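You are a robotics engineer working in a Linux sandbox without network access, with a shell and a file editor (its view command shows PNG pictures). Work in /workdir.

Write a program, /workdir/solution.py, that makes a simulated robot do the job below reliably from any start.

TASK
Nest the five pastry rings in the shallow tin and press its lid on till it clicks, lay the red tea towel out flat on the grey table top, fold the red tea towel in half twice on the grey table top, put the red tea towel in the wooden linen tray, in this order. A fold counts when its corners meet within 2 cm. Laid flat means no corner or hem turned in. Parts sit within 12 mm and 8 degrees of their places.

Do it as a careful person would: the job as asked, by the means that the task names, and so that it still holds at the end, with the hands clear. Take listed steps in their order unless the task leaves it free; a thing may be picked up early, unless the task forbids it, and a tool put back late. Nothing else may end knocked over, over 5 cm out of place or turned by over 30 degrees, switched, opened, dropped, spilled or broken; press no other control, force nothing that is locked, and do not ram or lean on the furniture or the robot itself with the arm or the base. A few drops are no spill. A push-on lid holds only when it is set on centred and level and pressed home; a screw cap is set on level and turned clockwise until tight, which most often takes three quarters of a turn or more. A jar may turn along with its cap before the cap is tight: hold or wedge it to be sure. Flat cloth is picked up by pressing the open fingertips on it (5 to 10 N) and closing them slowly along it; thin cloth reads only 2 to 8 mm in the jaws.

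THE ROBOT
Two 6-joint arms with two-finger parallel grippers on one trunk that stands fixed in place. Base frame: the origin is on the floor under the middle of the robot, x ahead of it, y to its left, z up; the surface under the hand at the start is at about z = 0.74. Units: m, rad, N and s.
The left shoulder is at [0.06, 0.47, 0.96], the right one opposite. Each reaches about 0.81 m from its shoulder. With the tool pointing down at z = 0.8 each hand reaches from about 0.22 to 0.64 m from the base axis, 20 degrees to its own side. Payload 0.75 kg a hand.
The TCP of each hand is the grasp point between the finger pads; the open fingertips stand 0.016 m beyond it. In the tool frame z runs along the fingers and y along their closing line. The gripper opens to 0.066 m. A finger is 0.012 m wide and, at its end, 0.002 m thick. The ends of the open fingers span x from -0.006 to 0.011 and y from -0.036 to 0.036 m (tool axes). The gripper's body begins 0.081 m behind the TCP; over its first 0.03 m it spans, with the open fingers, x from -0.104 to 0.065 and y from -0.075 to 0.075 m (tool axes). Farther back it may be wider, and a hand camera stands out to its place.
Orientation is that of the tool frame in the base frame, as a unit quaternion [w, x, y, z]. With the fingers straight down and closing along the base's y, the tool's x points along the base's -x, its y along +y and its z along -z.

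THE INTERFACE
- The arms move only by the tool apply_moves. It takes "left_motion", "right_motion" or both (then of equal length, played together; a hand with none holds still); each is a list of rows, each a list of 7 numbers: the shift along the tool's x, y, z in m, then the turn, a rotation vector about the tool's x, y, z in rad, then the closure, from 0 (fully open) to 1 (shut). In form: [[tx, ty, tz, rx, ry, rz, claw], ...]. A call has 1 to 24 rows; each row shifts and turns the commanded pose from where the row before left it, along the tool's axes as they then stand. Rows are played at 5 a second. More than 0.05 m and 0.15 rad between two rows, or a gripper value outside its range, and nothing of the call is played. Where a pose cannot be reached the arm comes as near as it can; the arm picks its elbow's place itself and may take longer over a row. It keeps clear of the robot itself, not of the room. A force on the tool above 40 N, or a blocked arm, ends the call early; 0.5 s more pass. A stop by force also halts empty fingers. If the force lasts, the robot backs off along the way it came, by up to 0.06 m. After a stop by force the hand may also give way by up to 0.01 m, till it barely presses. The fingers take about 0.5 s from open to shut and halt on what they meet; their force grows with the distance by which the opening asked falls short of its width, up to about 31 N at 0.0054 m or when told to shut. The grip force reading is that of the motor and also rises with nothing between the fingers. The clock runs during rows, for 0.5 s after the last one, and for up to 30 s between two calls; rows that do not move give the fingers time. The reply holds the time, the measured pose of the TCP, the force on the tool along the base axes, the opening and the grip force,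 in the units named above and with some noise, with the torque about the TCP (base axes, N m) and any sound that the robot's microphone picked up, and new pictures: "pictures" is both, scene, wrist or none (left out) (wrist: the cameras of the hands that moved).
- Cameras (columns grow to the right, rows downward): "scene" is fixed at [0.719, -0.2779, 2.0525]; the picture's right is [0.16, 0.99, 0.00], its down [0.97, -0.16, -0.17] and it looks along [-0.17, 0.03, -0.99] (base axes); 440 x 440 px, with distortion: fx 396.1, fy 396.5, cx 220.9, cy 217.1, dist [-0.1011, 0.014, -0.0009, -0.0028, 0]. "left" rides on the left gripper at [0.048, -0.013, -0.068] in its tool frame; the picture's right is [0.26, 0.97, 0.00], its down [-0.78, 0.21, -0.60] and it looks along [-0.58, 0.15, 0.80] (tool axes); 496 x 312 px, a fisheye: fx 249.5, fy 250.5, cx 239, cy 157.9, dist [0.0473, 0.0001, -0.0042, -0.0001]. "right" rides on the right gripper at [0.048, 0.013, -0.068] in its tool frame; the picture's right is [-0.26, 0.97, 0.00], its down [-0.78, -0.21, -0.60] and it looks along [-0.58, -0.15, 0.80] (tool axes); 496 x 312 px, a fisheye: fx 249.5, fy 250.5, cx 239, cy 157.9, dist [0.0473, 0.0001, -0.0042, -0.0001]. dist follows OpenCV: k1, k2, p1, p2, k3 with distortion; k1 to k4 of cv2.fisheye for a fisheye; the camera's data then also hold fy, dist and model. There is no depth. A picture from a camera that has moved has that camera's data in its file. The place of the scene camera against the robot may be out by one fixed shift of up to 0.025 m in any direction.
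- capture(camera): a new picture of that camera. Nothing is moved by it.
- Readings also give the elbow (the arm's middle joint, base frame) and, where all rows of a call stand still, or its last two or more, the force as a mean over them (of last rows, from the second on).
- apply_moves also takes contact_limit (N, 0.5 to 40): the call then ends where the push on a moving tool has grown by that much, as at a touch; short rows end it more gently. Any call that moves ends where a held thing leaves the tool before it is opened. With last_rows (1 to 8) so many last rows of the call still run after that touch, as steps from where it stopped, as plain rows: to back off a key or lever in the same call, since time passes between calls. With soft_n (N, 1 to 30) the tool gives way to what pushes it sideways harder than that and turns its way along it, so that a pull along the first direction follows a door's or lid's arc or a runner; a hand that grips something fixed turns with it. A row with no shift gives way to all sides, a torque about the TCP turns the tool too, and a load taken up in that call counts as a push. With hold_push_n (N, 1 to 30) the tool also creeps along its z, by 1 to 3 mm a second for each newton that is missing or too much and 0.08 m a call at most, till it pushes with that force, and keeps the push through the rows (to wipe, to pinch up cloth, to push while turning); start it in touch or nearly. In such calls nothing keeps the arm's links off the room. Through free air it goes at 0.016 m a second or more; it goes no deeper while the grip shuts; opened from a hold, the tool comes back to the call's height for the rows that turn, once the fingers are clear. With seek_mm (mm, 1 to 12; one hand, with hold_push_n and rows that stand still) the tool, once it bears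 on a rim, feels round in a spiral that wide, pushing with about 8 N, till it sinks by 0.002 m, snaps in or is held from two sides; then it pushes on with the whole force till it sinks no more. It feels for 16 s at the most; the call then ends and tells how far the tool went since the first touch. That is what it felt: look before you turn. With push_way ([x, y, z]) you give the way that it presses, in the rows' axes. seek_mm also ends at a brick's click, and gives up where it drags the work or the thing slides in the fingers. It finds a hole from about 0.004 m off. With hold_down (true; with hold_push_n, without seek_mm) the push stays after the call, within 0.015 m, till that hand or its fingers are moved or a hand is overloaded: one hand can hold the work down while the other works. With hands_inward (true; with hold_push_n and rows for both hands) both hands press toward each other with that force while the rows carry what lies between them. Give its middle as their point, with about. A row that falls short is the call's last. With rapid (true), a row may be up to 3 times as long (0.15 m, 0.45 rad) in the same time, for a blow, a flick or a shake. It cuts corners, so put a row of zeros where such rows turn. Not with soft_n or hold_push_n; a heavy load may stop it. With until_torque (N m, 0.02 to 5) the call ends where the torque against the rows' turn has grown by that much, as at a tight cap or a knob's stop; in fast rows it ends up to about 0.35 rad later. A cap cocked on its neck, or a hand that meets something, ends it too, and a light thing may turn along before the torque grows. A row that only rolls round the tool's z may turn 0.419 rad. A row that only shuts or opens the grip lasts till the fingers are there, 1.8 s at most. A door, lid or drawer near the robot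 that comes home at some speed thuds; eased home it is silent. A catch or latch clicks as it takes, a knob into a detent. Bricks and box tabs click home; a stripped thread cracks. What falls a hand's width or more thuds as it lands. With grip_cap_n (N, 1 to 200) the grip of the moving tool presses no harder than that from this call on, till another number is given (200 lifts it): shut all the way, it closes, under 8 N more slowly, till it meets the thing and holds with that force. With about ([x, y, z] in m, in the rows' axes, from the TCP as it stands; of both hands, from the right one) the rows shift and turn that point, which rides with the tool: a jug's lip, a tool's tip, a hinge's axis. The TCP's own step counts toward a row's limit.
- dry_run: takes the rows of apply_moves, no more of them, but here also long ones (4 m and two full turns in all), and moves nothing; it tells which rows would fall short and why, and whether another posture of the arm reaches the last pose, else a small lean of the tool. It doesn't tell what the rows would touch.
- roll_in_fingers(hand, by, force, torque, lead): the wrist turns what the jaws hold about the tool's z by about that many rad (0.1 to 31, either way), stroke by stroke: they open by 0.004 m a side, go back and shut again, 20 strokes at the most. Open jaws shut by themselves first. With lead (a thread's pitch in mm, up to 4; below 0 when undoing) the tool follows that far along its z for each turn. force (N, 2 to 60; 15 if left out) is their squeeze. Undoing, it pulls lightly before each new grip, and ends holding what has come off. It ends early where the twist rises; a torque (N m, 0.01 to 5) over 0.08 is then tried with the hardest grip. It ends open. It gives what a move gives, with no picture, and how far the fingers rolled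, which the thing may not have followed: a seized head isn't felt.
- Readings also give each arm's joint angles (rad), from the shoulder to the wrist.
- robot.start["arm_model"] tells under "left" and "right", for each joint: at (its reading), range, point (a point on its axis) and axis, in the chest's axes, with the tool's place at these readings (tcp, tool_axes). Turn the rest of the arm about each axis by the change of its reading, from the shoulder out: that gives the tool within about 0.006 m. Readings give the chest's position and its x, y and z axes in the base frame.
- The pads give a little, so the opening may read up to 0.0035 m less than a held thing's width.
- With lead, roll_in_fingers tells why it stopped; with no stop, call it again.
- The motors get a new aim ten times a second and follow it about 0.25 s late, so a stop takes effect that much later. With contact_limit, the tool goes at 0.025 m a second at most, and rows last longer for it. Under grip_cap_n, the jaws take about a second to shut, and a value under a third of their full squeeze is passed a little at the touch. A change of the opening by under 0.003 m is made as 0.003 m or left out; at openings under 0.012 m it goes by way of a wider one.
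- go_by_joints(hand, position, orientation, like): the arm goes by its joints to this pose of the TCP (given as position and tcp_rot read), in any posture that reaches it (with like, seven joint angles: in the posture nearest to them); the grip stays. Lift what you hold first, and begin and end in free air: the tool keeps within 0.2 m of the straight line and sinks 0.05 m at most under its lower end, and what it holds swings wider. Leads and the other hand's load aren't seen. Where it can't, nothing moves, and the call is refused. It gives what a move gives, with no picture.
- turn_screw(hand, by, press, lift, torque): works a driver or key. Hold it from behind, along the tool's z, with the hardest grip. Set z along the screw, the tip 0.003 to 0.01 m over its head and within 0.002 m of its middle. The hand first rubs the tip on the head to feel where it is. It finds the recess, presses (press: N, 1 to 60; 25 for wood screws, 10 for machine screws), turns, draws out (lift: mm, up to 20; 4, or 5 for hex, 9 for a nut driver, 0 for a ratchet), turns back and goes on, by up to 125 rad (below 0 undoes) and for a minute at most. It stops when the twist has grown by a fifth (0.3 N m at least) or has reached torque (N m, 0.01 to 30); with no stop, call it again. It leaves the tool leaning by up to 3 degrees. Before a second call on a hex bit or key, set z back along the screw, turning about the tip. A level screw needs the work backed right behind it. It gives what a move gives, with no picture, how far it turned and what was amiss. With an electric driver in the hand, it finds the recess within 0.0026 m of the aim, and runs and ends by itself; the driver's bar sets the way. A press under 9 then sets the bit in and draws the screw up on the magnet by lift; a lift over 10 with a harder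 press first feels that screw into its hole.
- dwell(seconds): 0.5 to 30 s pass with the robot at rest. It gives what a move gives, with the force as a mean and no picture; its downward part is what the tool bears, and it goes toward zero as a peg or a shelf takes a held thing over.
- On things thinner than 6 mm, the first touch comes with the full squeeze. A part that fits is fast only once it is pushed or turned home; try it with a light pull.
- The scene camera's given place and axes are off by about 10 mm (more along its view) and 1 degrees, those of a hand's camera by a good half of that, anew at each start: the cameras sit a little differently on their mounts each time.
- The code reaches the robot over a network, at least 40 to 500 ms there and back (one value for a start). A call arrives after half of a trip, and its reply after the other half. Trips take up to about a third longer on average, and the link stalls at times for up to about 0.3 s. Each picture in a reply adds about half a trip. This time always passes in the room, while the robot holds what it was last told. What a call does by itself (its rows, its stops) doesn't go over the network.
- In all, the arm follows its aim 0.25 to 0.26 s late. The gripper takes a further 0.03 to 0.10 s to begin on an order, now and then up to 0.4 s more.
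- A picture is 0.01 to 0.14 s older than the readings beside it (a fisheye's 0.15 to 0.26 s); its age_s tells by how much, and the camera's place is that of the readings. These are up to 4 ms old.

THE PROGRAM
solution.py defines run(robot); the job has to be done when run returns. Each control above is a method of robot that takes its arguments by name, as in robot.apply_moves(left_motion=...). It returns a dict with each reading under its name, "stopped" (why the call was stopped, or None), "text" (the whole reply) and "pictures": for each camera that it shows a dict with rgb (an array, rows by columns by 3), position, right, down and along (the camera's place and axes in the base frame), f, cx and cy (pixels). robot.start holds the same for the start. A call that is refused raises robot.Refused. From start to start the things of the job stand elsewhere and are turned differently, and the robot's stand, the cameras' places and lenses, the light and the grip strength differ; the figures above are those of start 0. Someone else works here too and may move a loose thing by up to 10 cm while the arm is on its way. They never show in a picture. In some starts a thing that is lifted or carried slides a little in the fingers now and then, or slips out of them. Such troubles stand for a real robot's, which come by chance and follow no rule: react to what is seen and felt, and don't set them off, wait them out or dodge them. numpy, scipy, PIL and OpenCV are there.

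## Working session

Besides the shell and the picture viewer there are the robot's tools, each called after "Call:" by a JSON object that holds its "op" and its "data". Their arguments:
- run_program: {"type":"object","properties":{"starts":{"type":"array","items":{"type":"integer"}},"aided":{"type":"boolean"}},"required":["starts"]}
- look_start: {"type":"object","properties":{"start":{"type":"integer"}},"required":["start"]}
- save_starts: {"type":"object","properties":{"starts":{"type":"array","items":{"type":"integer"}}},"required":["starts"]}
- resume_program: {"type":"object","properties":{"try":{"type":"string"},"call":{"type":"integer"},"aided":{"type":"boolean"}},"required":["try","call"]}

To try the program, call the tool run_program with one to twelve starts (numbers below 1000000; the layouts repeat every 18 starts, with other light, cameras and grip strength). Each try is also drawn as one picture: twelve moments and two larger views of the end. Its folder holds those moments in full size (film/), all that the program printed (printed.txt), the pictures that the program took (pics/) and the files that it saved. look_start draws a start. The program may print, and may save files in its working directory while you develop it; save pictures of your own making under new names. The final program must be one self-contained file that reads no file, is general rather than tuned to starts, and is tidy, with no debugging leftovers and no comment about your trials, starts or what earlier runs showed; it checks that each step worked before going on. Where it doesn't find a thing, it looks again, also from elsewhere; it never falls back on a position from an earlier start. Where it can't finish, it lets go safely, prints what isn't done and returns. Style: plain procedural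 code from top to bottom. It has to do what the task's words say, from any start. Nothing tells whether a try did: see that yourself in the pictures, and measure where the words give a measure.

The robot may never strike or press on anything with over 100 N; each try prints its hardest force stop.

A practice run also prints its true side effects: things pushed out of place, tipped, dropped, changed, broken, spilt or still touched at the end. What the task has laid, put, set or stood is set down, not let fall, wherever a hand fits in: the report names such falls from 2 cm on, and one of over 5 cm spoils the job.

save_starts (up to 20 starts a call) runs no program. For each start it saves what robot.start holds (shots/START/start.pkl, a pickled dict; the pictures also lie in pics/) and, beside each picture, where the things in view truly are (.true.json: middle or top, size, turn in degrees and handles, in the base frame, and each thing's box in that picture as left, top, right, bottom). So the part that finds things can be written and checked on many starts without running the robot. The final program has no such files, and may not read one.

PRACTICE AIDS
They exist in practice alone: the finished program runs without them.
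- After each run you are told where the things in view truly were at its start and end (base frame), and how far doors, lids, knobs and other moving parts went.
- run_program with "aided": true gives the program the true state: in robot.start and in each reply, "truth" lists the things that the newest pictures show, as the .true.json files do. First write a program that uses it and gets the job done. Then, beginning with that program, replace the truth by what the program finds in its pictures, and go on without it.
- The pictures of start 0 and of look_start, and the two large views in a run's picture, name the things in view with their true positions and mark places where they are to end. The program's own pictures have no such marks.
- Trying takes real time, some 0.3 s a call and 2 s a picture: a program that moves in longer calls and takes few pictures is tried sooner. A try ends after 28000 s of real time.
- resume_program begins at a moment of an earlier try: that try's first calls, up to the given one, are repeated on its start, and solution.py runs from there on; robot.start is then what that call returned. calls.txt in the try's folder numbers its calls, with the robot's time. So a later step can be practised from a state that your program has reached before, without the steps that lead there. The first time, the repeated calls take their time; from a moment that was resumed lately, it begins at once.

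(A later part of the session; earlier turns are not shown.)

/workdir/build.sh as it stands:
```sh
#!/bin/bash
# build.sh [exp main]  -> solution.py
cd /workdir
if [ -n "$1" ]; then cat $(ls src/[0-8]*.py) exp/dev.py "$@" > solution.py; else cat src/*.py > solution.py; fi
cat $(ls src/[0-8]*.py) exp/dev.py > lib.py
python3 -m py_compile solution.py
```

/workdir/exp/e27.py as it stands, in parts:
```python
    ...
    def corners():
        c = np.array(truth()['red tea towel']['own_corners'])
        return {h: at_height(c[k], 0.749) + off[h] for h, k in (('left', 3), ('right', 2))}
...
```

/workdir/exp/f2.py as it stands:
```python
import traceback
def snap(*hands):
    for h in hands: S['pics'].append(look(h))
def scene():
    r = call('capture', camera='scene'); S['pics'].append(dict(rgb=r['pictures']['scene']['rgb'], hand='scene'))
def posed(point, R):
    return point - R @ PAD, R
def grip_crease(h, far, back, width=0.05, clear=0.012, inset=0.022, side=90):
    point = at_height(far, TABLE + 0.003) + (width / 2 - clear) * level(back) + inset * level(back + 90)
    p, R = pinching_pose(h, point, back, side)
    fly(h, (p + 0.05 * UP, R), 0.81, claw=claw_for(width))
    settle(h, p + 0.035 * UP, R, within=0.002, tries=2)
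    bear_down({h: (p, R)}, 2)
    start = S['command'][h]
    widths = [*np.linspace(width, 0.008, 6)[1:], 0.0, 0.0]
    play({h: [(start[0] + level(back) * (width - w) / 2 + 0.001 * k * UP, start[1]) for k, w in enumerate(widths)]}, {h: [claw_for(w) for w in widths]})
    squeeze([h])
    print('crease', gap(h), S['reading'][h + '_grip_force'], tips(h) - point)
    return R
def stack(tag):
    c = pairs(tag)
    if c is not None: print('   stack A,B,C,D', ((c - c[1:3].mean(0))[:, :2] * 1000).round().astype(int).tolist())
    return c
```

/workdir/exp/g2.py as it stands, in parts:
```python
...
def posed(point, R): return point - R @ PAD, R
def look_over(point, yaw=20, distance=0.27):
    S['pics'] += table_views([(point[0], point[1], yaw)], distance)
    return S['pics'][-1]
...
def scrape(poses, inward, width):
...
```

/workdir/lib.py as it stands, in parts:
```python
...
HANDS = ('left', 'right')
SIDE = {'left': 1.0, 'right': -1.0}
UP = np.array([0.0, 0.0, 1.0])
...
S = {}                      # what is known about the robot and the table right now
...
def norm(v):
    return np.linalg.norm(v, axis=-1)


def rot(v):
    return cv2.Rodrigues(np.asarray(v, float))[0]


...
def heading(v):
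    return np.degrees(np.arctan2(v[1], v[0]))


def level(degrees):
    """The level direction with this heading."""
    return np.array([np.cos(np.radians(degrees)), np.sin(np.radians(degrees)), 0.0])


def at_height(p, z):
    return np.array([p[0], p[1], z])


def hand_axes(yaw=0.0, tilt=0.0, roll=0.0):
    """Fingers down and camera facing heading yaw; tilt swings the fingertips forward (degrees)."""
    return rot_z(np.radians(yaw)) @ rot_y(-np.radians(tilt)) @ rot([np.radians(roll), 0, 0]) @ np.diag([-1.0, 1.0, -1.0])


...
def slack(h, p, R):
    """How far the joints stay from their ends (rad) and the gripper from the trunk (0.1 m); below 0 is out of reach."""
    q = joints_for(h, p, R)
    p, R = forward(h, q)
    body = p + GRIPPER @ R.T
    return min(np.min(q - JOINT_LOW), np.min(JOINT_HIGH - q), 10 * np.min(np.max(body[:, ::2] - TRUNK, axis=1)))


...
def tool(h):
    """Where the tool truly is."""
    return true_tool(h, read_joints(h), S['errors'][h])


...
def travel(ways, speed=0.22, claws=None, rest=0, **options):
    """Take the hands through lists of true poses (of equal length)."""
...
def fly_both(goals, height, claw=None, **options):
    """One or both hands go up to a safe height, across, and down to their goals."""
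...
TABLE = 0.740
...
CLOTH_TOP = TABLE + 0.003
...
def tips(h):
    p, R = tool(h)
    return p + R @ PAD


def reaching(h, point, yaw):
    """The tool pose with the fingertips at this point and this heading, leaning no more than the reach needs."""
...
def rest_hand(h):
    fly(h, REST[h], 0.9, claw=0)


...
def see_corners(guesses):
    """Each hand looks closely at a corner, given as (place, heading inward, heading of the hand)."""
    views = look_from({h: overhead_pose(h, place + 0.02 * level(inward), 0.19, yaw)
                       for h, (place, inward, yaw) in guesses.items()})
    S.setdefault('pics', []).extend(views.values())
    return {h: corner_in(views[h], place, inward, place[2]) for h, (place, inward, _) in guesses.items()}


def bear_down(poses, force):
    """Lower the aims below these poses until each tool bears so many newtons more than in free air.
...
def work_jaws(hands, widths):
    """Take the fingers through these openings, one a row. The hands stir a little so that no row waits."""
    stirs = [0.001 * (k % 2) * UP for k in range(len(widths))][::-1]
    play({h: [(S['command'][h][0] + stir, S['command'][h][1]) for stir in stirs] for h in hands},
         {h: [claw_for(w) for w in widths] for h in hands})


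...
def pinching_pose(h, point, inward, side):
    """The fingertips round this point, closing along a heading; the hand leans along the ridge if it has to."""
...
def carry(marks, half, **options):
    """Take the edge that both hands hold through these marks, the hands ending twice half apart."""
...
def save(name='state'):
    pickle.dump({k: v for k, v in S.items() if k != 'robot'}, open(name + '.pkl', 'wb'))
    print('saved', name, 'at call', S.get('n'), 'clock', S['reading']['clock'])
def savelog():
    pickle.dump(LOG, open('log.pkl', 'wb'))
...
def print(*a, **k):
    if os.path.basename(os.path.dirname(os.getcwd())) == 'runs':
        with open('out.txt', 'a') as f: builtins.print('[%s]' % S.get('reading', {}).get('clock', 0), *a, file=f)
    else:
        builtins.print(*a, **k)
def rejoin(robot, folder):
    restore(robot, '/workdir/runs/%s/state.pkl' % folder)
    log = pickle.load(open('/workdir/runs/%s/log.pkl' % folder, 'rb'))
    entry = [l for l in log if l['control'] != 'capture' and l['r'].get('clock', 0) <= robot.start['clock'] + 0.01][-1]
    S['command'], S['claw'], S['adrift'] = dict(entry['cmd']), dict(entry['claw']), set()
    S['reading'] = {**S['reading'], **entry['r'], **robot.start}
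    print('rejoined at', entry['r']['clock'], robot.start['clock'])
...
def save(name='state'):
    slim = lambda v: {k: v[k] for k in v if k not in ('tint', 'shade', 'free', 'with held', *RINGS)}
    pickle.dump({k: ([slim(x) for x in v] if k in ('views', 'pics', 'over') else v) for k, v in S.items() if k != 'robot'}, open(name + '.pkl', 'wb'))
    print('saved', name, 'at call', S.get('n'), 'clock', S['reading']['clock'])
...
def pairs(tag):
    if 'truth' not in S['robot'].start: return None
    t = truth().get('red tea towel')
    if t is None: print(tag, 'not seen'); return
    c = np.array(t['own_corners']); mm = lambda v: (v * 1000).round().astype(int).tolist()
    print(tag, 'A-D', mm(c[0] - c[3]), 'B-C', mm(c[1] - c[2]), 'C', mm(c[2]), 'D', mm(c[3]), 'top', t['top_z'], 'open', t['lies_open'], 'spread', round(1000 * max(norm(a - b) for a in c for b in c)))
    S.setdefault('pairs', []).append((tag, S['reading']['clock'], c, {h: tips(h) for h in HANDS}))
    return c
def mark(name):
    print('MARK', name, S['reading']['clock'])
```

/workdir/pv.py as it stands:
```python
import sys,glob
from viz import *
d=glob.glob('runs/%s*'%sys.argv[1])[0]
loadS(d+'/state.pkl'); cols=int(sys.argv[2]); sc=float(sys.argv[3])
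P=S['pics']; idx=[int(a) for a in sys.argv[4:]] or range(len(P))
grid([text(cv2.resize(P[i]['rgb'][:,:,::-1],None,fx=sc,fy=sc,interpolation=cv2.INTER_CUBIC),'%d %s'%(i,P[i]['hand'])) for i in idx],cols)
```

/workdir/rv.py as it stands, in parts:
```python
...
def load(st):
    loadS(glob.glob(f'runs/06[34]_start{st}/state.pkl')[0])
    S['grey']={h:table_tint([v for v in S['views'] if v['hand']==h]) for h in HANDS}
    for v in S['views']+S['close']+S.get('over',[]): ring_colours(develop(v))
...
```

View /workdir/v/a.png

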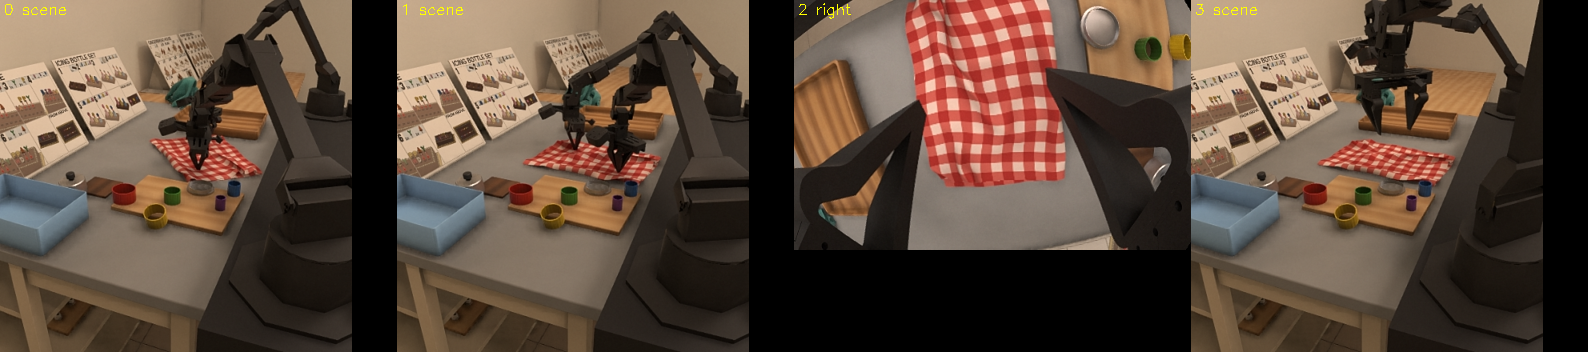

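```bash
cd /workdir
cat > exp/e63.py <<'EOF'
def leaning(point, yaw, toward, degrees):
    return posed(point, rot(np.radians(degrees) * np.cross(level(toward), UP)) @ hand_axes(yaw))
def grab_near(corners, width):
    found = see_corners({h: (corners[h], -45 * SIDE[h], 0) for h in HANDS})
    print('corners', found)
    clear = {'left': 0.006, 'right': 0.004}
    scrape({h: pinching_pose(h, at_height(tip, CLOTH_TOP) + (width[h] / 2 - clear[h]) * level(way), way, 90 * SIDE[h]) for h, (tip, way, _) in found.items()},
           {h: level(way) for h, (_, way, _) in found.items()}, width)
    S['insets'] = {h: tips(h) - found[h][0] for h in HANDS}
    print('insets', S['insets'])
    pairs('scraped'); snap(*HANDS); mark('scraped')
def draw_in():
    S['facing'] = {'left': 45, 'right': -45}
    middle, half = (tips('left') + tips('right')) / 2, norm((tips('left') - tips('right'))[:2]) / 2 + 0.001
    S['f2'] = middle[1], half
    carry([(0.24, middle[1], TABLE + 0.09, 0), (0.22, middle[1], TABLE + 0.165, 0)], half, speed=0.15, rest=1)
    pairs('drawn in'); snap(*HANDS); scene(); mark('drawn in')
def flip(lean, height, width, inset=0.033):
    y, half = S['f2']
    c = pairs('before flip')
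    end = {'right': at_height(c[2], TABLE + height) + [-inset, inset, 0]}
    end['left'] = end['right'] + [0, 2 * half, 0]
    ways = {}
    for h in HANDS:
        start = tips(h); ways[h] = []
        for t, z in ((0.3, 0.145), (0.55, 0.12), (0.78, 0.08), (0.92, 0.05), (1.0, height)):
            p = at_height(start + t * (end[h] - start), TABLE + z)
            ways[h].append(leaning(p, SIDE[h] * (45 + 60 * t), -135 * SIDE[h] + (0 if h == 'right' else 8), lean * min(1, 1.3 * t)))
        print(h, 'slack', [round(slack(h, *pose), 2) for pose in ways[h]])
    travel(ways, speed=0.12, rest=1)
    stack('over'); snap(*HANDS); scene()
    work_jaws(HANDS, [width] * 4)
    stack('open'); snap(*HANDS)
    travel({h: [(tool(h)[0] + 0.03 * level(45 * SIDE[h] - (0 if h == 'right' else -25)) + 0.004 * UP, tool(h)[1]), (tool(h)[0] + 0.045 * level(45 * SIDE[h] - (0 if h == 'right' else -25)) + 0.06 * UP, tool(h)[1])] for h in HANDS}, speed=0.08)
    c = stack('fold 2'); scene(); rest_hand('left'); look_over(c[2] + [-0.05, 0.11, 0], 0, 0.28)
def run(robot):
    rejoin(robot, '087_start47'); S['pics'] = []; S['charts'] = []; S['limit'] = 300
    try:
        c = pairs('start')
        grab_near({'right': at_height(c[3], CLOTH_TOP), 'left': at_height(c[3], CLOTH_TOP + 0.008) + [0.02, 0.23, 0]}, {'left': 0.056, 'right': 0.054})
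        draw_in()
        flip(40, 0.025, 0.025)
    except Exception:
        print(traceback.format_exc()[-600:])
    save(); savelog()
EOF
./build.sh exp/f2.py exp/g2.py exp/e63.py
```

```text
(no output)
```

Call:
{"op": "resume_program", "data": {"try": "087_start47", "call": 62, "aided": true}}

```text
start 47: the program ran to its end; ended at 160 s after 45 calls; force stops 0; side effects: none; picture: runs/088_start47/film.png
truly, at the start (base frame, m): shallow tin middle [0.332, 0.1, 0.759], turned 13.0 degrees; purple pastry ring middle [0.261, 0.174, 0.767], turned -63.0 degrees; blue pastry ring middle [0.249, 0.092, 0.767], turned -169.0 degrees; green pastry ring middle [0.375, 0.183, 0.767], turned -49.0 degrees; yellow pastry ring middle [0.377, 0.275, 0.762], turned -71.0 degrees; red pastry ring middle [0.484, 0.217, 0.767], turned 163.0 degrees; deep tin lid middle [0.629, 0.218, 0.771], turned -122.0 degrees; red tea towel middle [0.437, -0.121, 0.757], its own corners [[0.315, -0.047, 0.77], [0.35, -0.241, 0.741], [0.578, -0.209, 0.755], [0.561, -0.054, 0.741]], 25% lying open; grey table top top [0.598, -0.123, 0.74], turned -90.0 degrees; linen tray top [0.441, -0.479, 0.746], turned -88.0 degrees; pastry board middle [0.363, 0.165, 0.746], turned -92.0 degrees; wooden linen tray middle [0.441, -0.479, 0.757], turned -88.0 degrees; wooden coaster middle [0.583, 0.167, 0.744], turned -92.0 degrees
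truly, at the end (base frame, m): shallow tin middle [0.332, 0.1, 0.759], turned 13.0 degrees; purple pastry ring middle [0.261, 0.174, 0.767], turned -63.0 degrees; blue pastry ring middle [0.249, 0.092, 0.767], turned -169.0 degrees; green pastry ring middle [0.375, 0.183, 0.767], turned -49.0 degrees; yellow pastry ring middle [0.377, 0.275, 0.762], turned -71.0 degrees; red pastry ring middle [0.484, 0.217, 0.767], turned 163.0 degrees; deep tin lid middle [0.629, 0.218, 0.771], turned -122.0 degrees; red tea towel middle [0.358, -0.115, 0.747], its own corners [[0.449, -0.233, 0.768], [0.423, -0.244, 0.741], [0.442, -0.229, 0.741], [0.413, -0.199, 0.755]], 27% lying open; grey table top top [0.598, -0.123, 0.74], turned -90.0 degrees; pastry board middle [0.363, 0.165, 0.746], turned -92.0 degrees; wooden coaster middle [0.583, 0.167, 0.744], turned -92.0 degrees; wooden linen tray middle [0.441, -0.479, 0.757], turned -88.0 degrees; blue washing tub middle [0.651, 0.38, 0.772], turned -91.0 degrees
```

```bash
cd /workdir && cat runs/088_start47/out.txt; python3 pv.py 088_start47 4 0.8 8 9 10 11 12 13 14 15 16 17 18 19
```

```text
[108.7] rejoined at 108.5 108.7
[108.7] start A-D [-2, -1, 1] B-C [-18, -3, 1] C [567, -227, 741] D [219, -199, 741] top 0.766 open 0.48 spread 351
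[112.8] corners {'left': (array([0.2425, 0.0215, 0.751 ]), np.float64(-49.27666056795192), np.float64(0.9663784235971579)), 'right': (array([ 0.2248, -0.2071,  0.743 ]), np.float64(40.42916982556392), np.float64(0.8831399713938943))}
[123.6] a move fell short: ["row 1 (row 1: the arm would meet the robot's body; short by 0.001 m and 0.052 rad)"]
[126.0] steps {'left': np.float64(1.7), 'right': np.float64(0.9)} off [array([-0.2,  1.3, -3.8]), array([2.2, 0.8, 0. ])]
[128.9]  scrape left 0.034 pin moved -1.9 up 0.1 -0.1 11.6
[128.9]  scrape right 0.0312 pin moved -2.4 up -0.1 -0.4 17.0
[135.2] scraped [('left', 0.0025, 32.6), ('right', 0.0032, 32.7)]
[135.2] insets {'left': array([ 0.0118, -0.0266,  0.0071]), 'right': array([0.0215, 0.0256, 0.0211])}
[135.2] scraped A-D [4, -5, -3] B-C [-18, -4, 1] C [551, -219, 741] D [233, -173, 768] top 0.797 open 0.46 spread 322
[135.2] MARK scraped 135.2
[138.2] drawn in A-D [4, -6, -2] B-C [-18, -3, 1] C [431, -214, 741] D [196, -173, 899] top 0.93 open 0.36 spread 286
[138.2] MARK drawn in 138.2
[138.2] before flip A-D [4, -6, -1] B-C [-18, -3, 1] C [431, -214, 741] D [196, -173, 899] top 0.93 open 0.36 spread 286
[138.2] left slack [np.float64(0.65), np.float64(0.56), np.float64(0.39), np.float64(0.27), np.float64(0.18)]
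[138.2] right slack [np.float64(0.81), np.float64(0.89), np.float64(0.63), np.float64(0.51), np.float64(0.42)]
[142.9] over A-D [-3, -4, -2] B-C [-18, -8, 0] C [432, -211, 741] D [383, -171, 758] top 0.782 open 0.26 spread 65
[142.9]    stack A,B,C,D [[-43, 40], [-9, -4], [9, 4], [-40, 44]]
[145.2] open A-D [-13, -12, 17] B-C [-18, -9, 0] C [433, -212, 741] D [397, -180, 765] top 0.789 open 0.26 spread 67
[145.2]    stack A,B,C,D [[-40, 24], [-9, -5], [9, 5], [-27, 37]]
[148.6] fold 2 A-D [36, -34, 13] B-C [-19, -15, 0] C [442, -229, 741] D [413, -199, 755] top 0.777 open 0.27 spread 51
[148.6]    stack A,B,C,D [[17, 3], [-10, -8], [10, 7], [-20, 37]]
[160.3] saved state at call 164 clock 160.3Traceback (most recent call last):
  File "/workdir/pv.py", line 6, in <module>
    grid([text(cv2.resize(P[i]['rgb'][:,:,::-1],None,fx=sc,fy=sc,interpolation=cv2.INTER_CUBIC),'%d %s'%(i,P[i]['hand'])) for i in idx],cols)
                          ~^^^
IndexError: list index out of range
```

View /workdir/v/a.png

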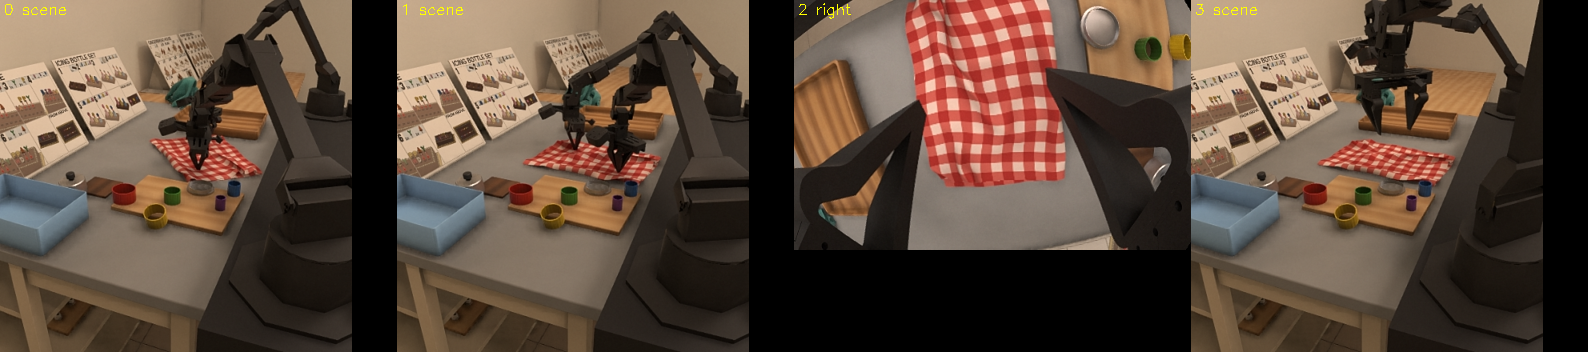

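```bash
cd /workdir && python3 pv.py 088_start47 4 0.85 -12 -11 -10 -9 -8 -7 -6 -5 -4 -3 -2 -1; grep -n "13[58]\.[0-9] s" runs/088_start47/calls.txt
```

```text
83:83 135.2 s apply_moves
84:84 135.4 s capture
85:85 135.5 s capture
86:86 135.7 s capture
87:87 138.2 s apply_moves
88:88 138.3 s capture
89:89 138.5 s capture
90:90 138.7 s capture
91:91 138.9 s capture
```

View /workdir/v/a.png

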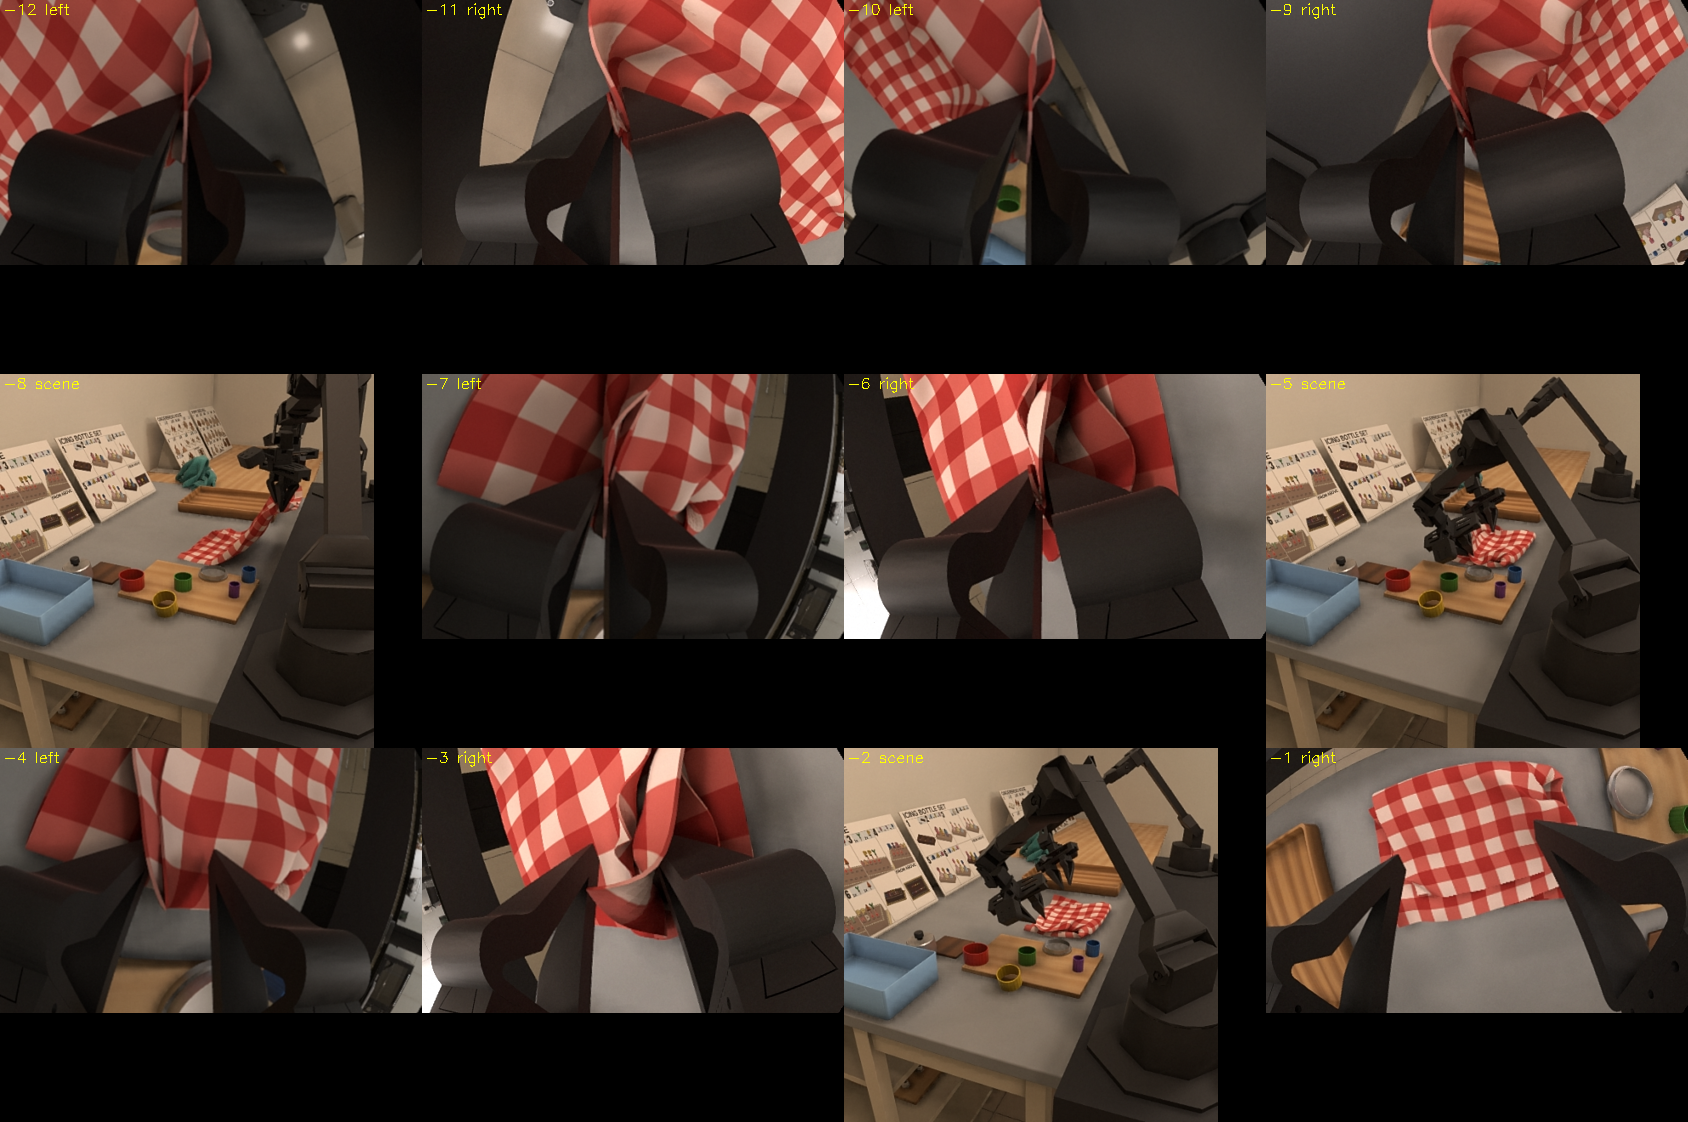

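```bash
cd /workdir
cat > exp/h2.py <<'EOF'
def turn_towel(middle, goal, ahead, dodge, sense=-1):
    ways = {}
    first = 60 if sense > 0 else 150
    for h in HANDS:
        ways[h] = [reaching(h, middle + t * (goal - middle) + [0, -dodge * np.sin(np.pi * t), 0] + SIDE[h] * (0.105 + 0.002 * min(1, 5 * t)) * level(ahead + first + t * (90 * sense - ahead)), sense * (-45 + 90 * t) + 15 * SIDE[h])
                   for t in np.linspace(0, 1, 11)]
    fly_both({h: (way[0][0] + 0.04 * UP, way[0][1]) for h, way in ways.items()}, 0.81, claw=1)
    aims = bear_down({h: way[0] for h, way in ways.items()}, 5)
    travel({h: [(p + aims[h] - way[0][0], R) for p, R in way[1:]] for h, way in ways.items()}, speed=0.08)
    travel({h: [(tool(h)[0] + 0.04 * UP, tool(h)[1])] for h in ways})
def leaning(point, yaw, toward, degrees):
    return posed(point, rot(np.radians(degrees) * np.cross(level(toward), UP)) @ hand_axes(yaw))
def grab_near(corners, width, clear):
    found = see_corners({h: (corners[h], -45 * SIDE[h], 0) for h in HANDS})
    print('corners', {h: (f[0].round(4).tolist(), round(f[1]), round(f[2], 2)) for h, f in found.items()})
    scrape({h: pinching_pose(h, at_height(tip, CLOTH_TOP) + (width[h] / 2 - clear[h]) * level(way), way, 90 * SIDE[h]) for h, (tip, way, _) in found.items()},
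           {h: level(way) for h, (_, way, _) in found.items()}, width)
    S['insets'] = {h: tips(h) - found[h][0] for h in HANDS}
    print('insets', S['insets'])
    pairs('scraped'); snap(*HANDS); mark('scraped')
def draw_in():
    S['facing'] = {'left': 45, 'right': -45}
    middle, half = (tips('left') + tips('right')) / 2, norm((tips('left') - tips('right'))[:2]) / 2 + 0.001
    S['f2'] = middle[1], half
    carry([(0.24, middle[1], TABLE + 0.09, 0), (0.22, middle[1], TABLE + 0.165, 0)], half, speed=0.15, rest=1)
    pairs('drawn in'); mark('drawn in')
def flip(lean, height, width, inset=(0.033, 0.033)):
    y, half = S['f2']
    c = pairs('before flip')
    end = {'left': at_height(c[3], TABLE + height) - [*inset, 0]}
    end['right'] = end['left'] - [0, 2 * half, 0]
    ways = {}
    for h in HANDS:
        start = tips(h); ways[h] = []
        for t, z in ((0.3, 0.145), (0.55, 0.12), (0.78, 0.08), (0.92, 0.05), (1.0, height)):
            p = at_height(start + t * (end[h] - start), TABLE + z)
            ways[h].append(leaning(p, SIDE[h] * (45 + 60 * t), -135 * SIDE[h] + (0 if h == 'right' else 8), lean * min(1, 1.3 * t)))
        print(h, 'slack', [round(float(slack(h, *pose)), 2) for pose in ways[h]])
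    travel(ways, speed=0.12, rest=1)
    stack('over'); snap(*HANDS)
    work_jaws(HANDS, [width] * 4)
    stack('open'); snap(*HANDS)
    out = {'left': level(65), 'right': level(-45)}
    travel({h: [(tool(h)[0] + 0.03 * out[h] + 0.012 * UP, tool(h)[1]), (tool(h)[0] + 0.045 * out[h] + 0.07 * UP, tool(h)[1])] for h in HANDS}, speed=0.08)
    c = stack('fold 2'); scene(); rest_hand('left'); look_over(c[3] + [-0.05, -0.1, 0], 0, 0.28)
def stack(tag):
    c = pairs(tag)
    if c is not None: print('   stack A,B,C,D', ((c - c[3]) * 1000).round().astype(int).tolist())
    return c
EOF
cat > exp/e64.py <<'EOF'
def run(robot):
    rejoin(robot, '075_start47'); S['pics'] = []; S['charts'] = []; S['limit'] = 300
    try:
        c = pairs('start')
        ahead = heading(c[3] - c[2]) - 90
        middle = at_height((c[2] + c[3]) / 2 + 0.12 * level(ahead), CLOTH_TOP)
        turn_towel(middle, np.array([0.43, S['lane'] + 0.04, CLOTH_TOP]), ahead, 0.03)
        c = pairs('turned'); mark('turned')
        grab_near({'left': at_height(c[2], CLOTH_TOP), 'right': at_height(c[2], CLOTH_TOP + 0.008) + [0.0, -0.23, 0]}, {'left': 0.054, 'right': 0.056}, {'left': 0.004, 'right': 0.006})
        draw_in()
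        flip(40, 0.025, 0.03)
    except Exception:
        print(traceback.format_exc()[-600:])
    save(); savelog()
EOF
./build.sh exp/f2.py exp/g2.py exp/h2.py exp/e64.py
```

```text
(no output)
```

Call:
{"op": "resume_program", "data": {"try": "075_start47", "call": 48, "aided": true}}

```text
start 47: the program ran to its end; ended at 162 s after 53 calls; force stops 0; side effects: none; picture: runs/089_start47/film.png
truly, at the start (base frame, m): shallow tin middle [0.332, 0.1, 0.759], turned 13.0 degrees; purple pastry ring middle [0.261, 0.174, 0.767], turned -63.0 degrees; blue pastry ring middle [0.249, 0.092, 0.767], turned -169.0 degrees; green pastry ring middle [0.375, 0.183, 0.767], turned -49.0 degrees; yellow pastry ring middle [0.377, 0.275, 0.762], turned -71.0 degrees; red pastry ring middle [0.484, 0.217, 0.767], turned 163.0 degrees; deep tin lid middle [0.629, 0.218, 0.771], turned -122.0 degrees; red tea towel middle [0.437, -0.121, 0.757], its own corners [[0.315, -0.047, 0.77], [0.35, -0.241, 0.741], [0.578, -0.209, 0.755], [0.561, -0.054, 0.741]], 25% lying open; grey table top top [0.598, -0.123, 0.74], turned -90.0 degrees; linen tray top [0.441, -0.479, 0.746], turned -88.0 degrees; pastry board middle [0.363, 0.165, 0.746], turned -92.0 degrees; wooden linen tray middle [0.441, -0.479, 0.757], turned -88.0 degrees; wooden coaster middle [0.583, 0.167, 0.744], turned -92.0 degrees
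truly, at the end (base frame, m): shallow tin middle [0.332, 0.1, 0.759], turned 13.0 degrees; purple pastry ring middle [0.261, 0.174, 0.767], turned -63.0 degrees; blue pastry ring middle [0.249, 0.092, 0.767], turned -169.0 degrees; green pastry ring middle [0.375, 0.183, 0.767], turned -49.0 degrees; yellow pastry ring middle [0.377, 0.275, 0.762], turned -71.0 degrees; red pastry ring middle [0.484, 0.217, 0.767], turned 163.0 degrees; deep tin lid middle [0.629, 0.218, 0.771], turned -122.0 degrees; red tea towel middle [0.356, -0.138, 0.746], its own corners [[0.449, -0.01, 0.742], [0.41, -0.031, 0.762], [0.413, -0.048, 0.759], [0.45, -0.022, 0.741]], 27% lying open; grey table top top [0.598, -0.123, 0.74], turned -90.0 degrees; pastry board middle [0.363, 0.165, 0.746], turned -92.0 degrees; wooden coaster middle [0.583, 0.167, 0.744], turned -92.0 degrees; wooden linen tray middle [0.441, -0.479, 0.757], turned -88.0 degrees; blue washing tub middle [0.651, 0.38, 0.772], turned -91.0 degrees
```

```bash
cd /workdir && cat runs/089_start47/out.txt; python3 pv.py 089_start47 4 0.85 -8 -7 -6 -5 -4 -3 -2 -1
```

```text
[89.7] rejoined at 89.6 89.7
[89.7] start A-D [1, -1, 2] B-C [-2, 22, 1] C [281, -299, 741] D [297, 52, 741] top 0.766 open 0.48 spread 351
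[106.0] turned A-D [-1, 8, 0] B-C [19, 6, 1] C [231, -40, 741] D [580, 13, 741] top 0.766 open 0.47 spread 353
[106.0] MARK turned 106.0
[110.0] corners {'left': ([0.2375, -0.042, 0.743], -30, np.float64(0.92)), 'right': ([0.2686, -0.2705, 0.751], 54, np.float64(0.97))}
[122.1] a move fell short: ["row 1 (row 1: the arm would meet the robot's body; short by 0.001 m and 0.052 rad)"]
[124.8] steps {'left': np.float64(2.0), 'right': np.float64(1.9)} off [array([ 1.6,  0.4, -3.5]), array([-0.2, -0.1, -1.6])]
[127.5]  scrape left 0.0333 pin moved -2.6 up -0.2 -0.2 17.9
[127.5]  scrape right 0.034 pin moved -1.7 up 0.3 0.1 16.5
[136.2] scraped [('left', 0.0027, 25.3), ('right', 0.003, 33.3)]
[136.2] insets {'left': array([ 0.0177, -0.0143,  0.0039]), 'right': array([0.0107, 0.0249, 0.0097])}
[136.2] scraped A-D [-2, 7, 1] B-C [8, 15, 14] C [245, -59, 748] D [563, 14, 741] top 0.778 open 0.46 spread 326
[136.2] MARK scraped 136.2
[139.3] drawn in A-D [-1, 7, 1] B-C [12, 13, 14] C [198, -57, 890] D [450, -26, 741] top 0.918 open 0.36 spread 294
[139.3] MARK drawn in 139.3
[139.3] before flip A-D [-1, 7, 1] B-C [12, 13, 14] C [198, -57, 890] D [450, -26, 741] top 0.918 open 0.36 spread 294
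[139.3] left slack [0.47, 0.38, 0.19, 0.01, -0.21]
[139.3] right slack [0.83, 0.93, 0.66, 0.53, 0.44]
[143.1] a move fell short: ['row 13 (row 13: joint 2 at its end (1 is at the shoulder); short by 0.009 m and 0.017 rad)']
[143.1] over A-D [-1, 7, 1] B-C [-2, 23, 2] C [386, -61, 767] D [450, -25, 741] top 0.785 open 0.26 spread 80
[143.1]    stack A,B,C,D [[-1, 7, 1], [-66, -13, 28], [-64, -36, 26], [0, 0, 0]]
[145.2] open A-D [-1, 8, 1] B-C [-8, 20, 0] C [404, -53, 773] D [449, -25, 741] top 0.775 open 0.27 spread 65
[145.2]    stack A,B,C,D [[-1, 8, 1], [-53, -8, 32], [-45, -28, 32], [0, 0, 0]]
[148.7] fold 2 A-D [-1, 12, 1] B-C [-3, 17, 3] C [413, -48, 759] D [450, -22, 741] top 0.768 open 0.27 spread 55
[148.7]    stack A,B,C,D [[-1, 12, 1], [-40, -9, 21], [-37, -26, 18], [0, 0, 0]]
[162.1] saved state at call 165 clock 162.1
```

View /workdir/v/a.png

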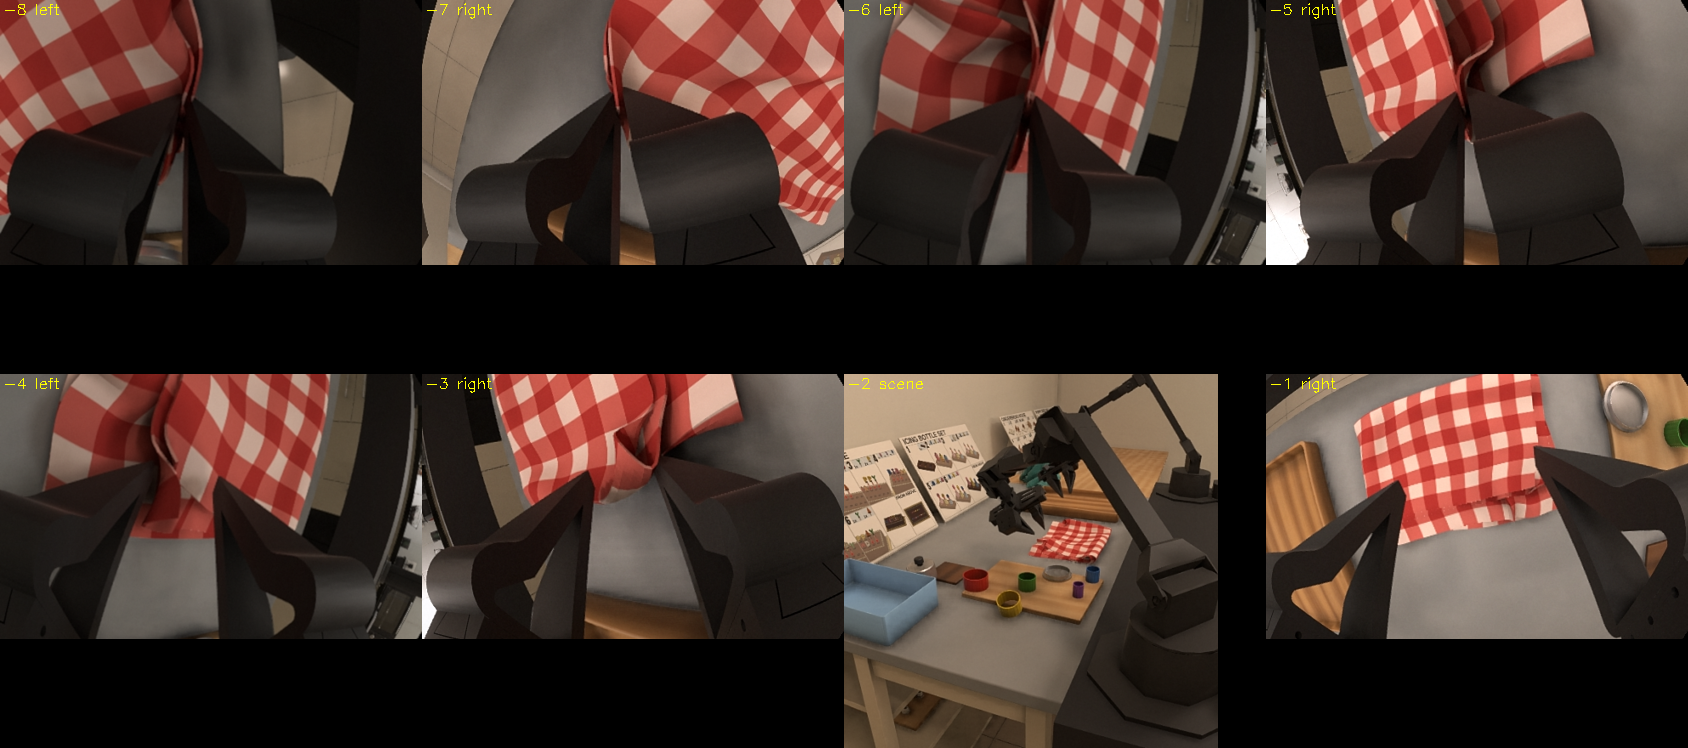

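```bash
cd /workdir
cat > t90.py <<'EOF'
import json,glob,numpy as np
for s in range(18):
    T={}
    for f in glob.glob('shots/%d/pics/*.true.json'%s)+glob.glob('shots/%d/pics/*.true.json'%(s+18)):
        for t in json.load(open(f))['things']: T.setdefault(t['name'],t)
    def box(n,a,b):
        t=T.get(n)
        if not t: return None
        c=np.array(t.get('centre') or t.get('top')); y=np.radians(t['turn'] if 'turn' in t else t['yaw'])
        R=np.array([[np.cos(y),-np.sin(y)],[np.sin(y),np.cos(y)]])
        return np.array([c[:2]+R@[i*a/2,j*b/2] for i in(-1,1) for j in(-1,1)])
    if s==0: print(T['pastry board'],T['wooden linen tray'])
    b=box('pastry board',.19,.27); r=box('wooden linen tray',.26,.34)
    bb=b[np.argsort(b[:,1])[:2]]; bb=bb[np.argsort(bb[:,0])]
    print(s,'board',bb.round(2).tolist(),'tin',np.round(T['shallow tin']['centre'][:2],2) if 'shallow tin' in T else None,'coaster',np.round(T['wooden coaster']['centre'][:2],2) if 'wooden coaster' in T else None,
      'tray',None if r is None else (r.mean(0).round(2).tolist(), round(T['wooden linen tray'].get('turn',0)+90), r[:,1].max().round(2)), 'table', np.round(T['grey table top'].get('top',T['grey table top'].get('centre'))[:2],2) if 'grey table top' in T else None)
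EOF
python3 t90.py
```

```text
{'name': 'pastry board', 'centre': [0.311, 0.111, 0.746], 'size': [0.19, 0.27, 0.012], 'yaw': -85.0, 'tilt': 0, 'foot_top_z': [0.74, 0.752], 'box': [276, 108, 350, 193]} {'name': 'wooden linen tray', 'centre': [0.399, -0.49, 0.757], 'size': [0.26, 0.34, 0.035], 'yaw': -100.0, 'tilt': 0, 'foot_top_z': [0.74, 0.775], 'box': [100, 151, 183, 253]}
0 board [[0.18, 0.0], [0.45, 0.03]] tin [0.34 0.06] coaster [0.55 0.13] tray ([0.4, -0.49], 90, np.float64(-0.33)) table [ 0.55 -0.17]
1 board [[0.24, 0.09], [0.51, 0.09]] tin [0.38 0.14] coaster [0.58 0.18] tray ([0.44, -0.45], 90, np.float64(-0.28)) table [ 0.6  -0.12]
2 board [[0.2, 0.04], [0.47, 0.03]] tin [0.26 0.14] coaster [0.55 0.12] tray ([0.38, -0.45], 90, np.float64(-0.32)) table [ 0.55 -0.17]
3 board [[0.19, 0.04], [0.46, 0.04]] tin [0.33 0.09] coaster [0.59 0.13] tray ([0.4, -0.42], 90, np.float64(-0.26)) table [ 0.55 -0.17]
4 board [[0.23, 0.07], [0.5, 0.09]] tin [0.37 0.13] coaster [0.61 0.16] tray ([0.46, -0.46], 90, np.float64(-0.31)) table [ 0.6  -0.12]
5 board [[0.24, 0.15], [0.51, 0.14]] tin [0.34 0.17] coaster [0.58 0.18] tray ([0.44, -0.36], 90, np.float64(-0.19)) table [ 0.6  -0.07]
6 board [[0.23, 0.08], [0.5, 0.09]] tin [0.35 0.11] coaster [0.59 0.15] tray ([0.45, -0.47], 90, np.float64(-0.3)) table [ 0.6  -0.12]
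7 board [[0.24, 0.09], [0.51, 0.09]] tin [0.4  0.09] coaster [0.61 0.17] tray ([0.42, -0.48], 90, np.float64(-0.32)) table [ 0.6  -0.12]
8 board [[0.23, 0.12], [0.5, 0.13]] tin [0.37 0.18] coaster [0.57 0.18] tray ([0.42, -0.43], 90, np.float64(-0.25)) table [ 0.6  -0.07]
9 board [[0.24, 0.09], [0.51, 0.09]] tin [0.37 0.08] coaster [0.62 0.2 ] tray ([0.41, -0.52], 90, np.float64(-0.37)) table [ 0.6  -0.12]
10 board [[0.24, 0.09], [0.51, 0.08]] tin [0.3  0.08] coaster [0.61 0.19] tray ([0.46, -0.43], 90, np.float64(-0.24)) table [ 0.6  -0.12]
11 board [[0.22, 0.07], [0.49, 0.07]] tin [0.33 0.1 ] coaster [0.58 0.17] tray ([0.44, -0.48], 90, np.float64(-0.34)) table [ 0.6  -0.12]
12 board [[0.22, 0.09], [0.49, 0.07]] tin [0.38 0.11] coaster [0.59 0.17] tray ([0.42, -0.47], 90, np.float64(-0.32)) table [ 0.6  -0.12]
13 board [[0.24, 0.09], [0.51, 0.09]] tin [0.38 0.14] coaster [0.59 0.17] tray ([0.45, -0.43], 90, np.float64(-0.27)) table [ 0.6  -0.12]
14 board [[0.24, 0.09], [0.51, 0.08]] tin [0.37 0.13] coaster [0.59 0.2 ] tray ([0.41, -0.36], 90, np.float64(-0.21)) table [ 0.6  -0.12]
15 board [[0.24, 0.09], [0.51, 0.09]] tin [0.46 0.1 ] coaster [0.61 0.22] tray ([0.45, -0.44], 90, np.float64(-0.25)) table [ 0.6  -0.12]
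16 board [[0.23, 0.09], [0.49, 0.06]] tin [0.33 0.11] coaster [0.64 0.17] tray ([0.46, -0.4], 90, np.float64(-0.22)) table [ 0.6  -0.12]
17 board [[0.24, 0.09], [0.51, 0.09]] tin [0.35 0.12] coaster [0.61 0.17] tray ([0.4, -0.38], 90, np.float64(-0.23)) table [ 0.6  -0.12]
```

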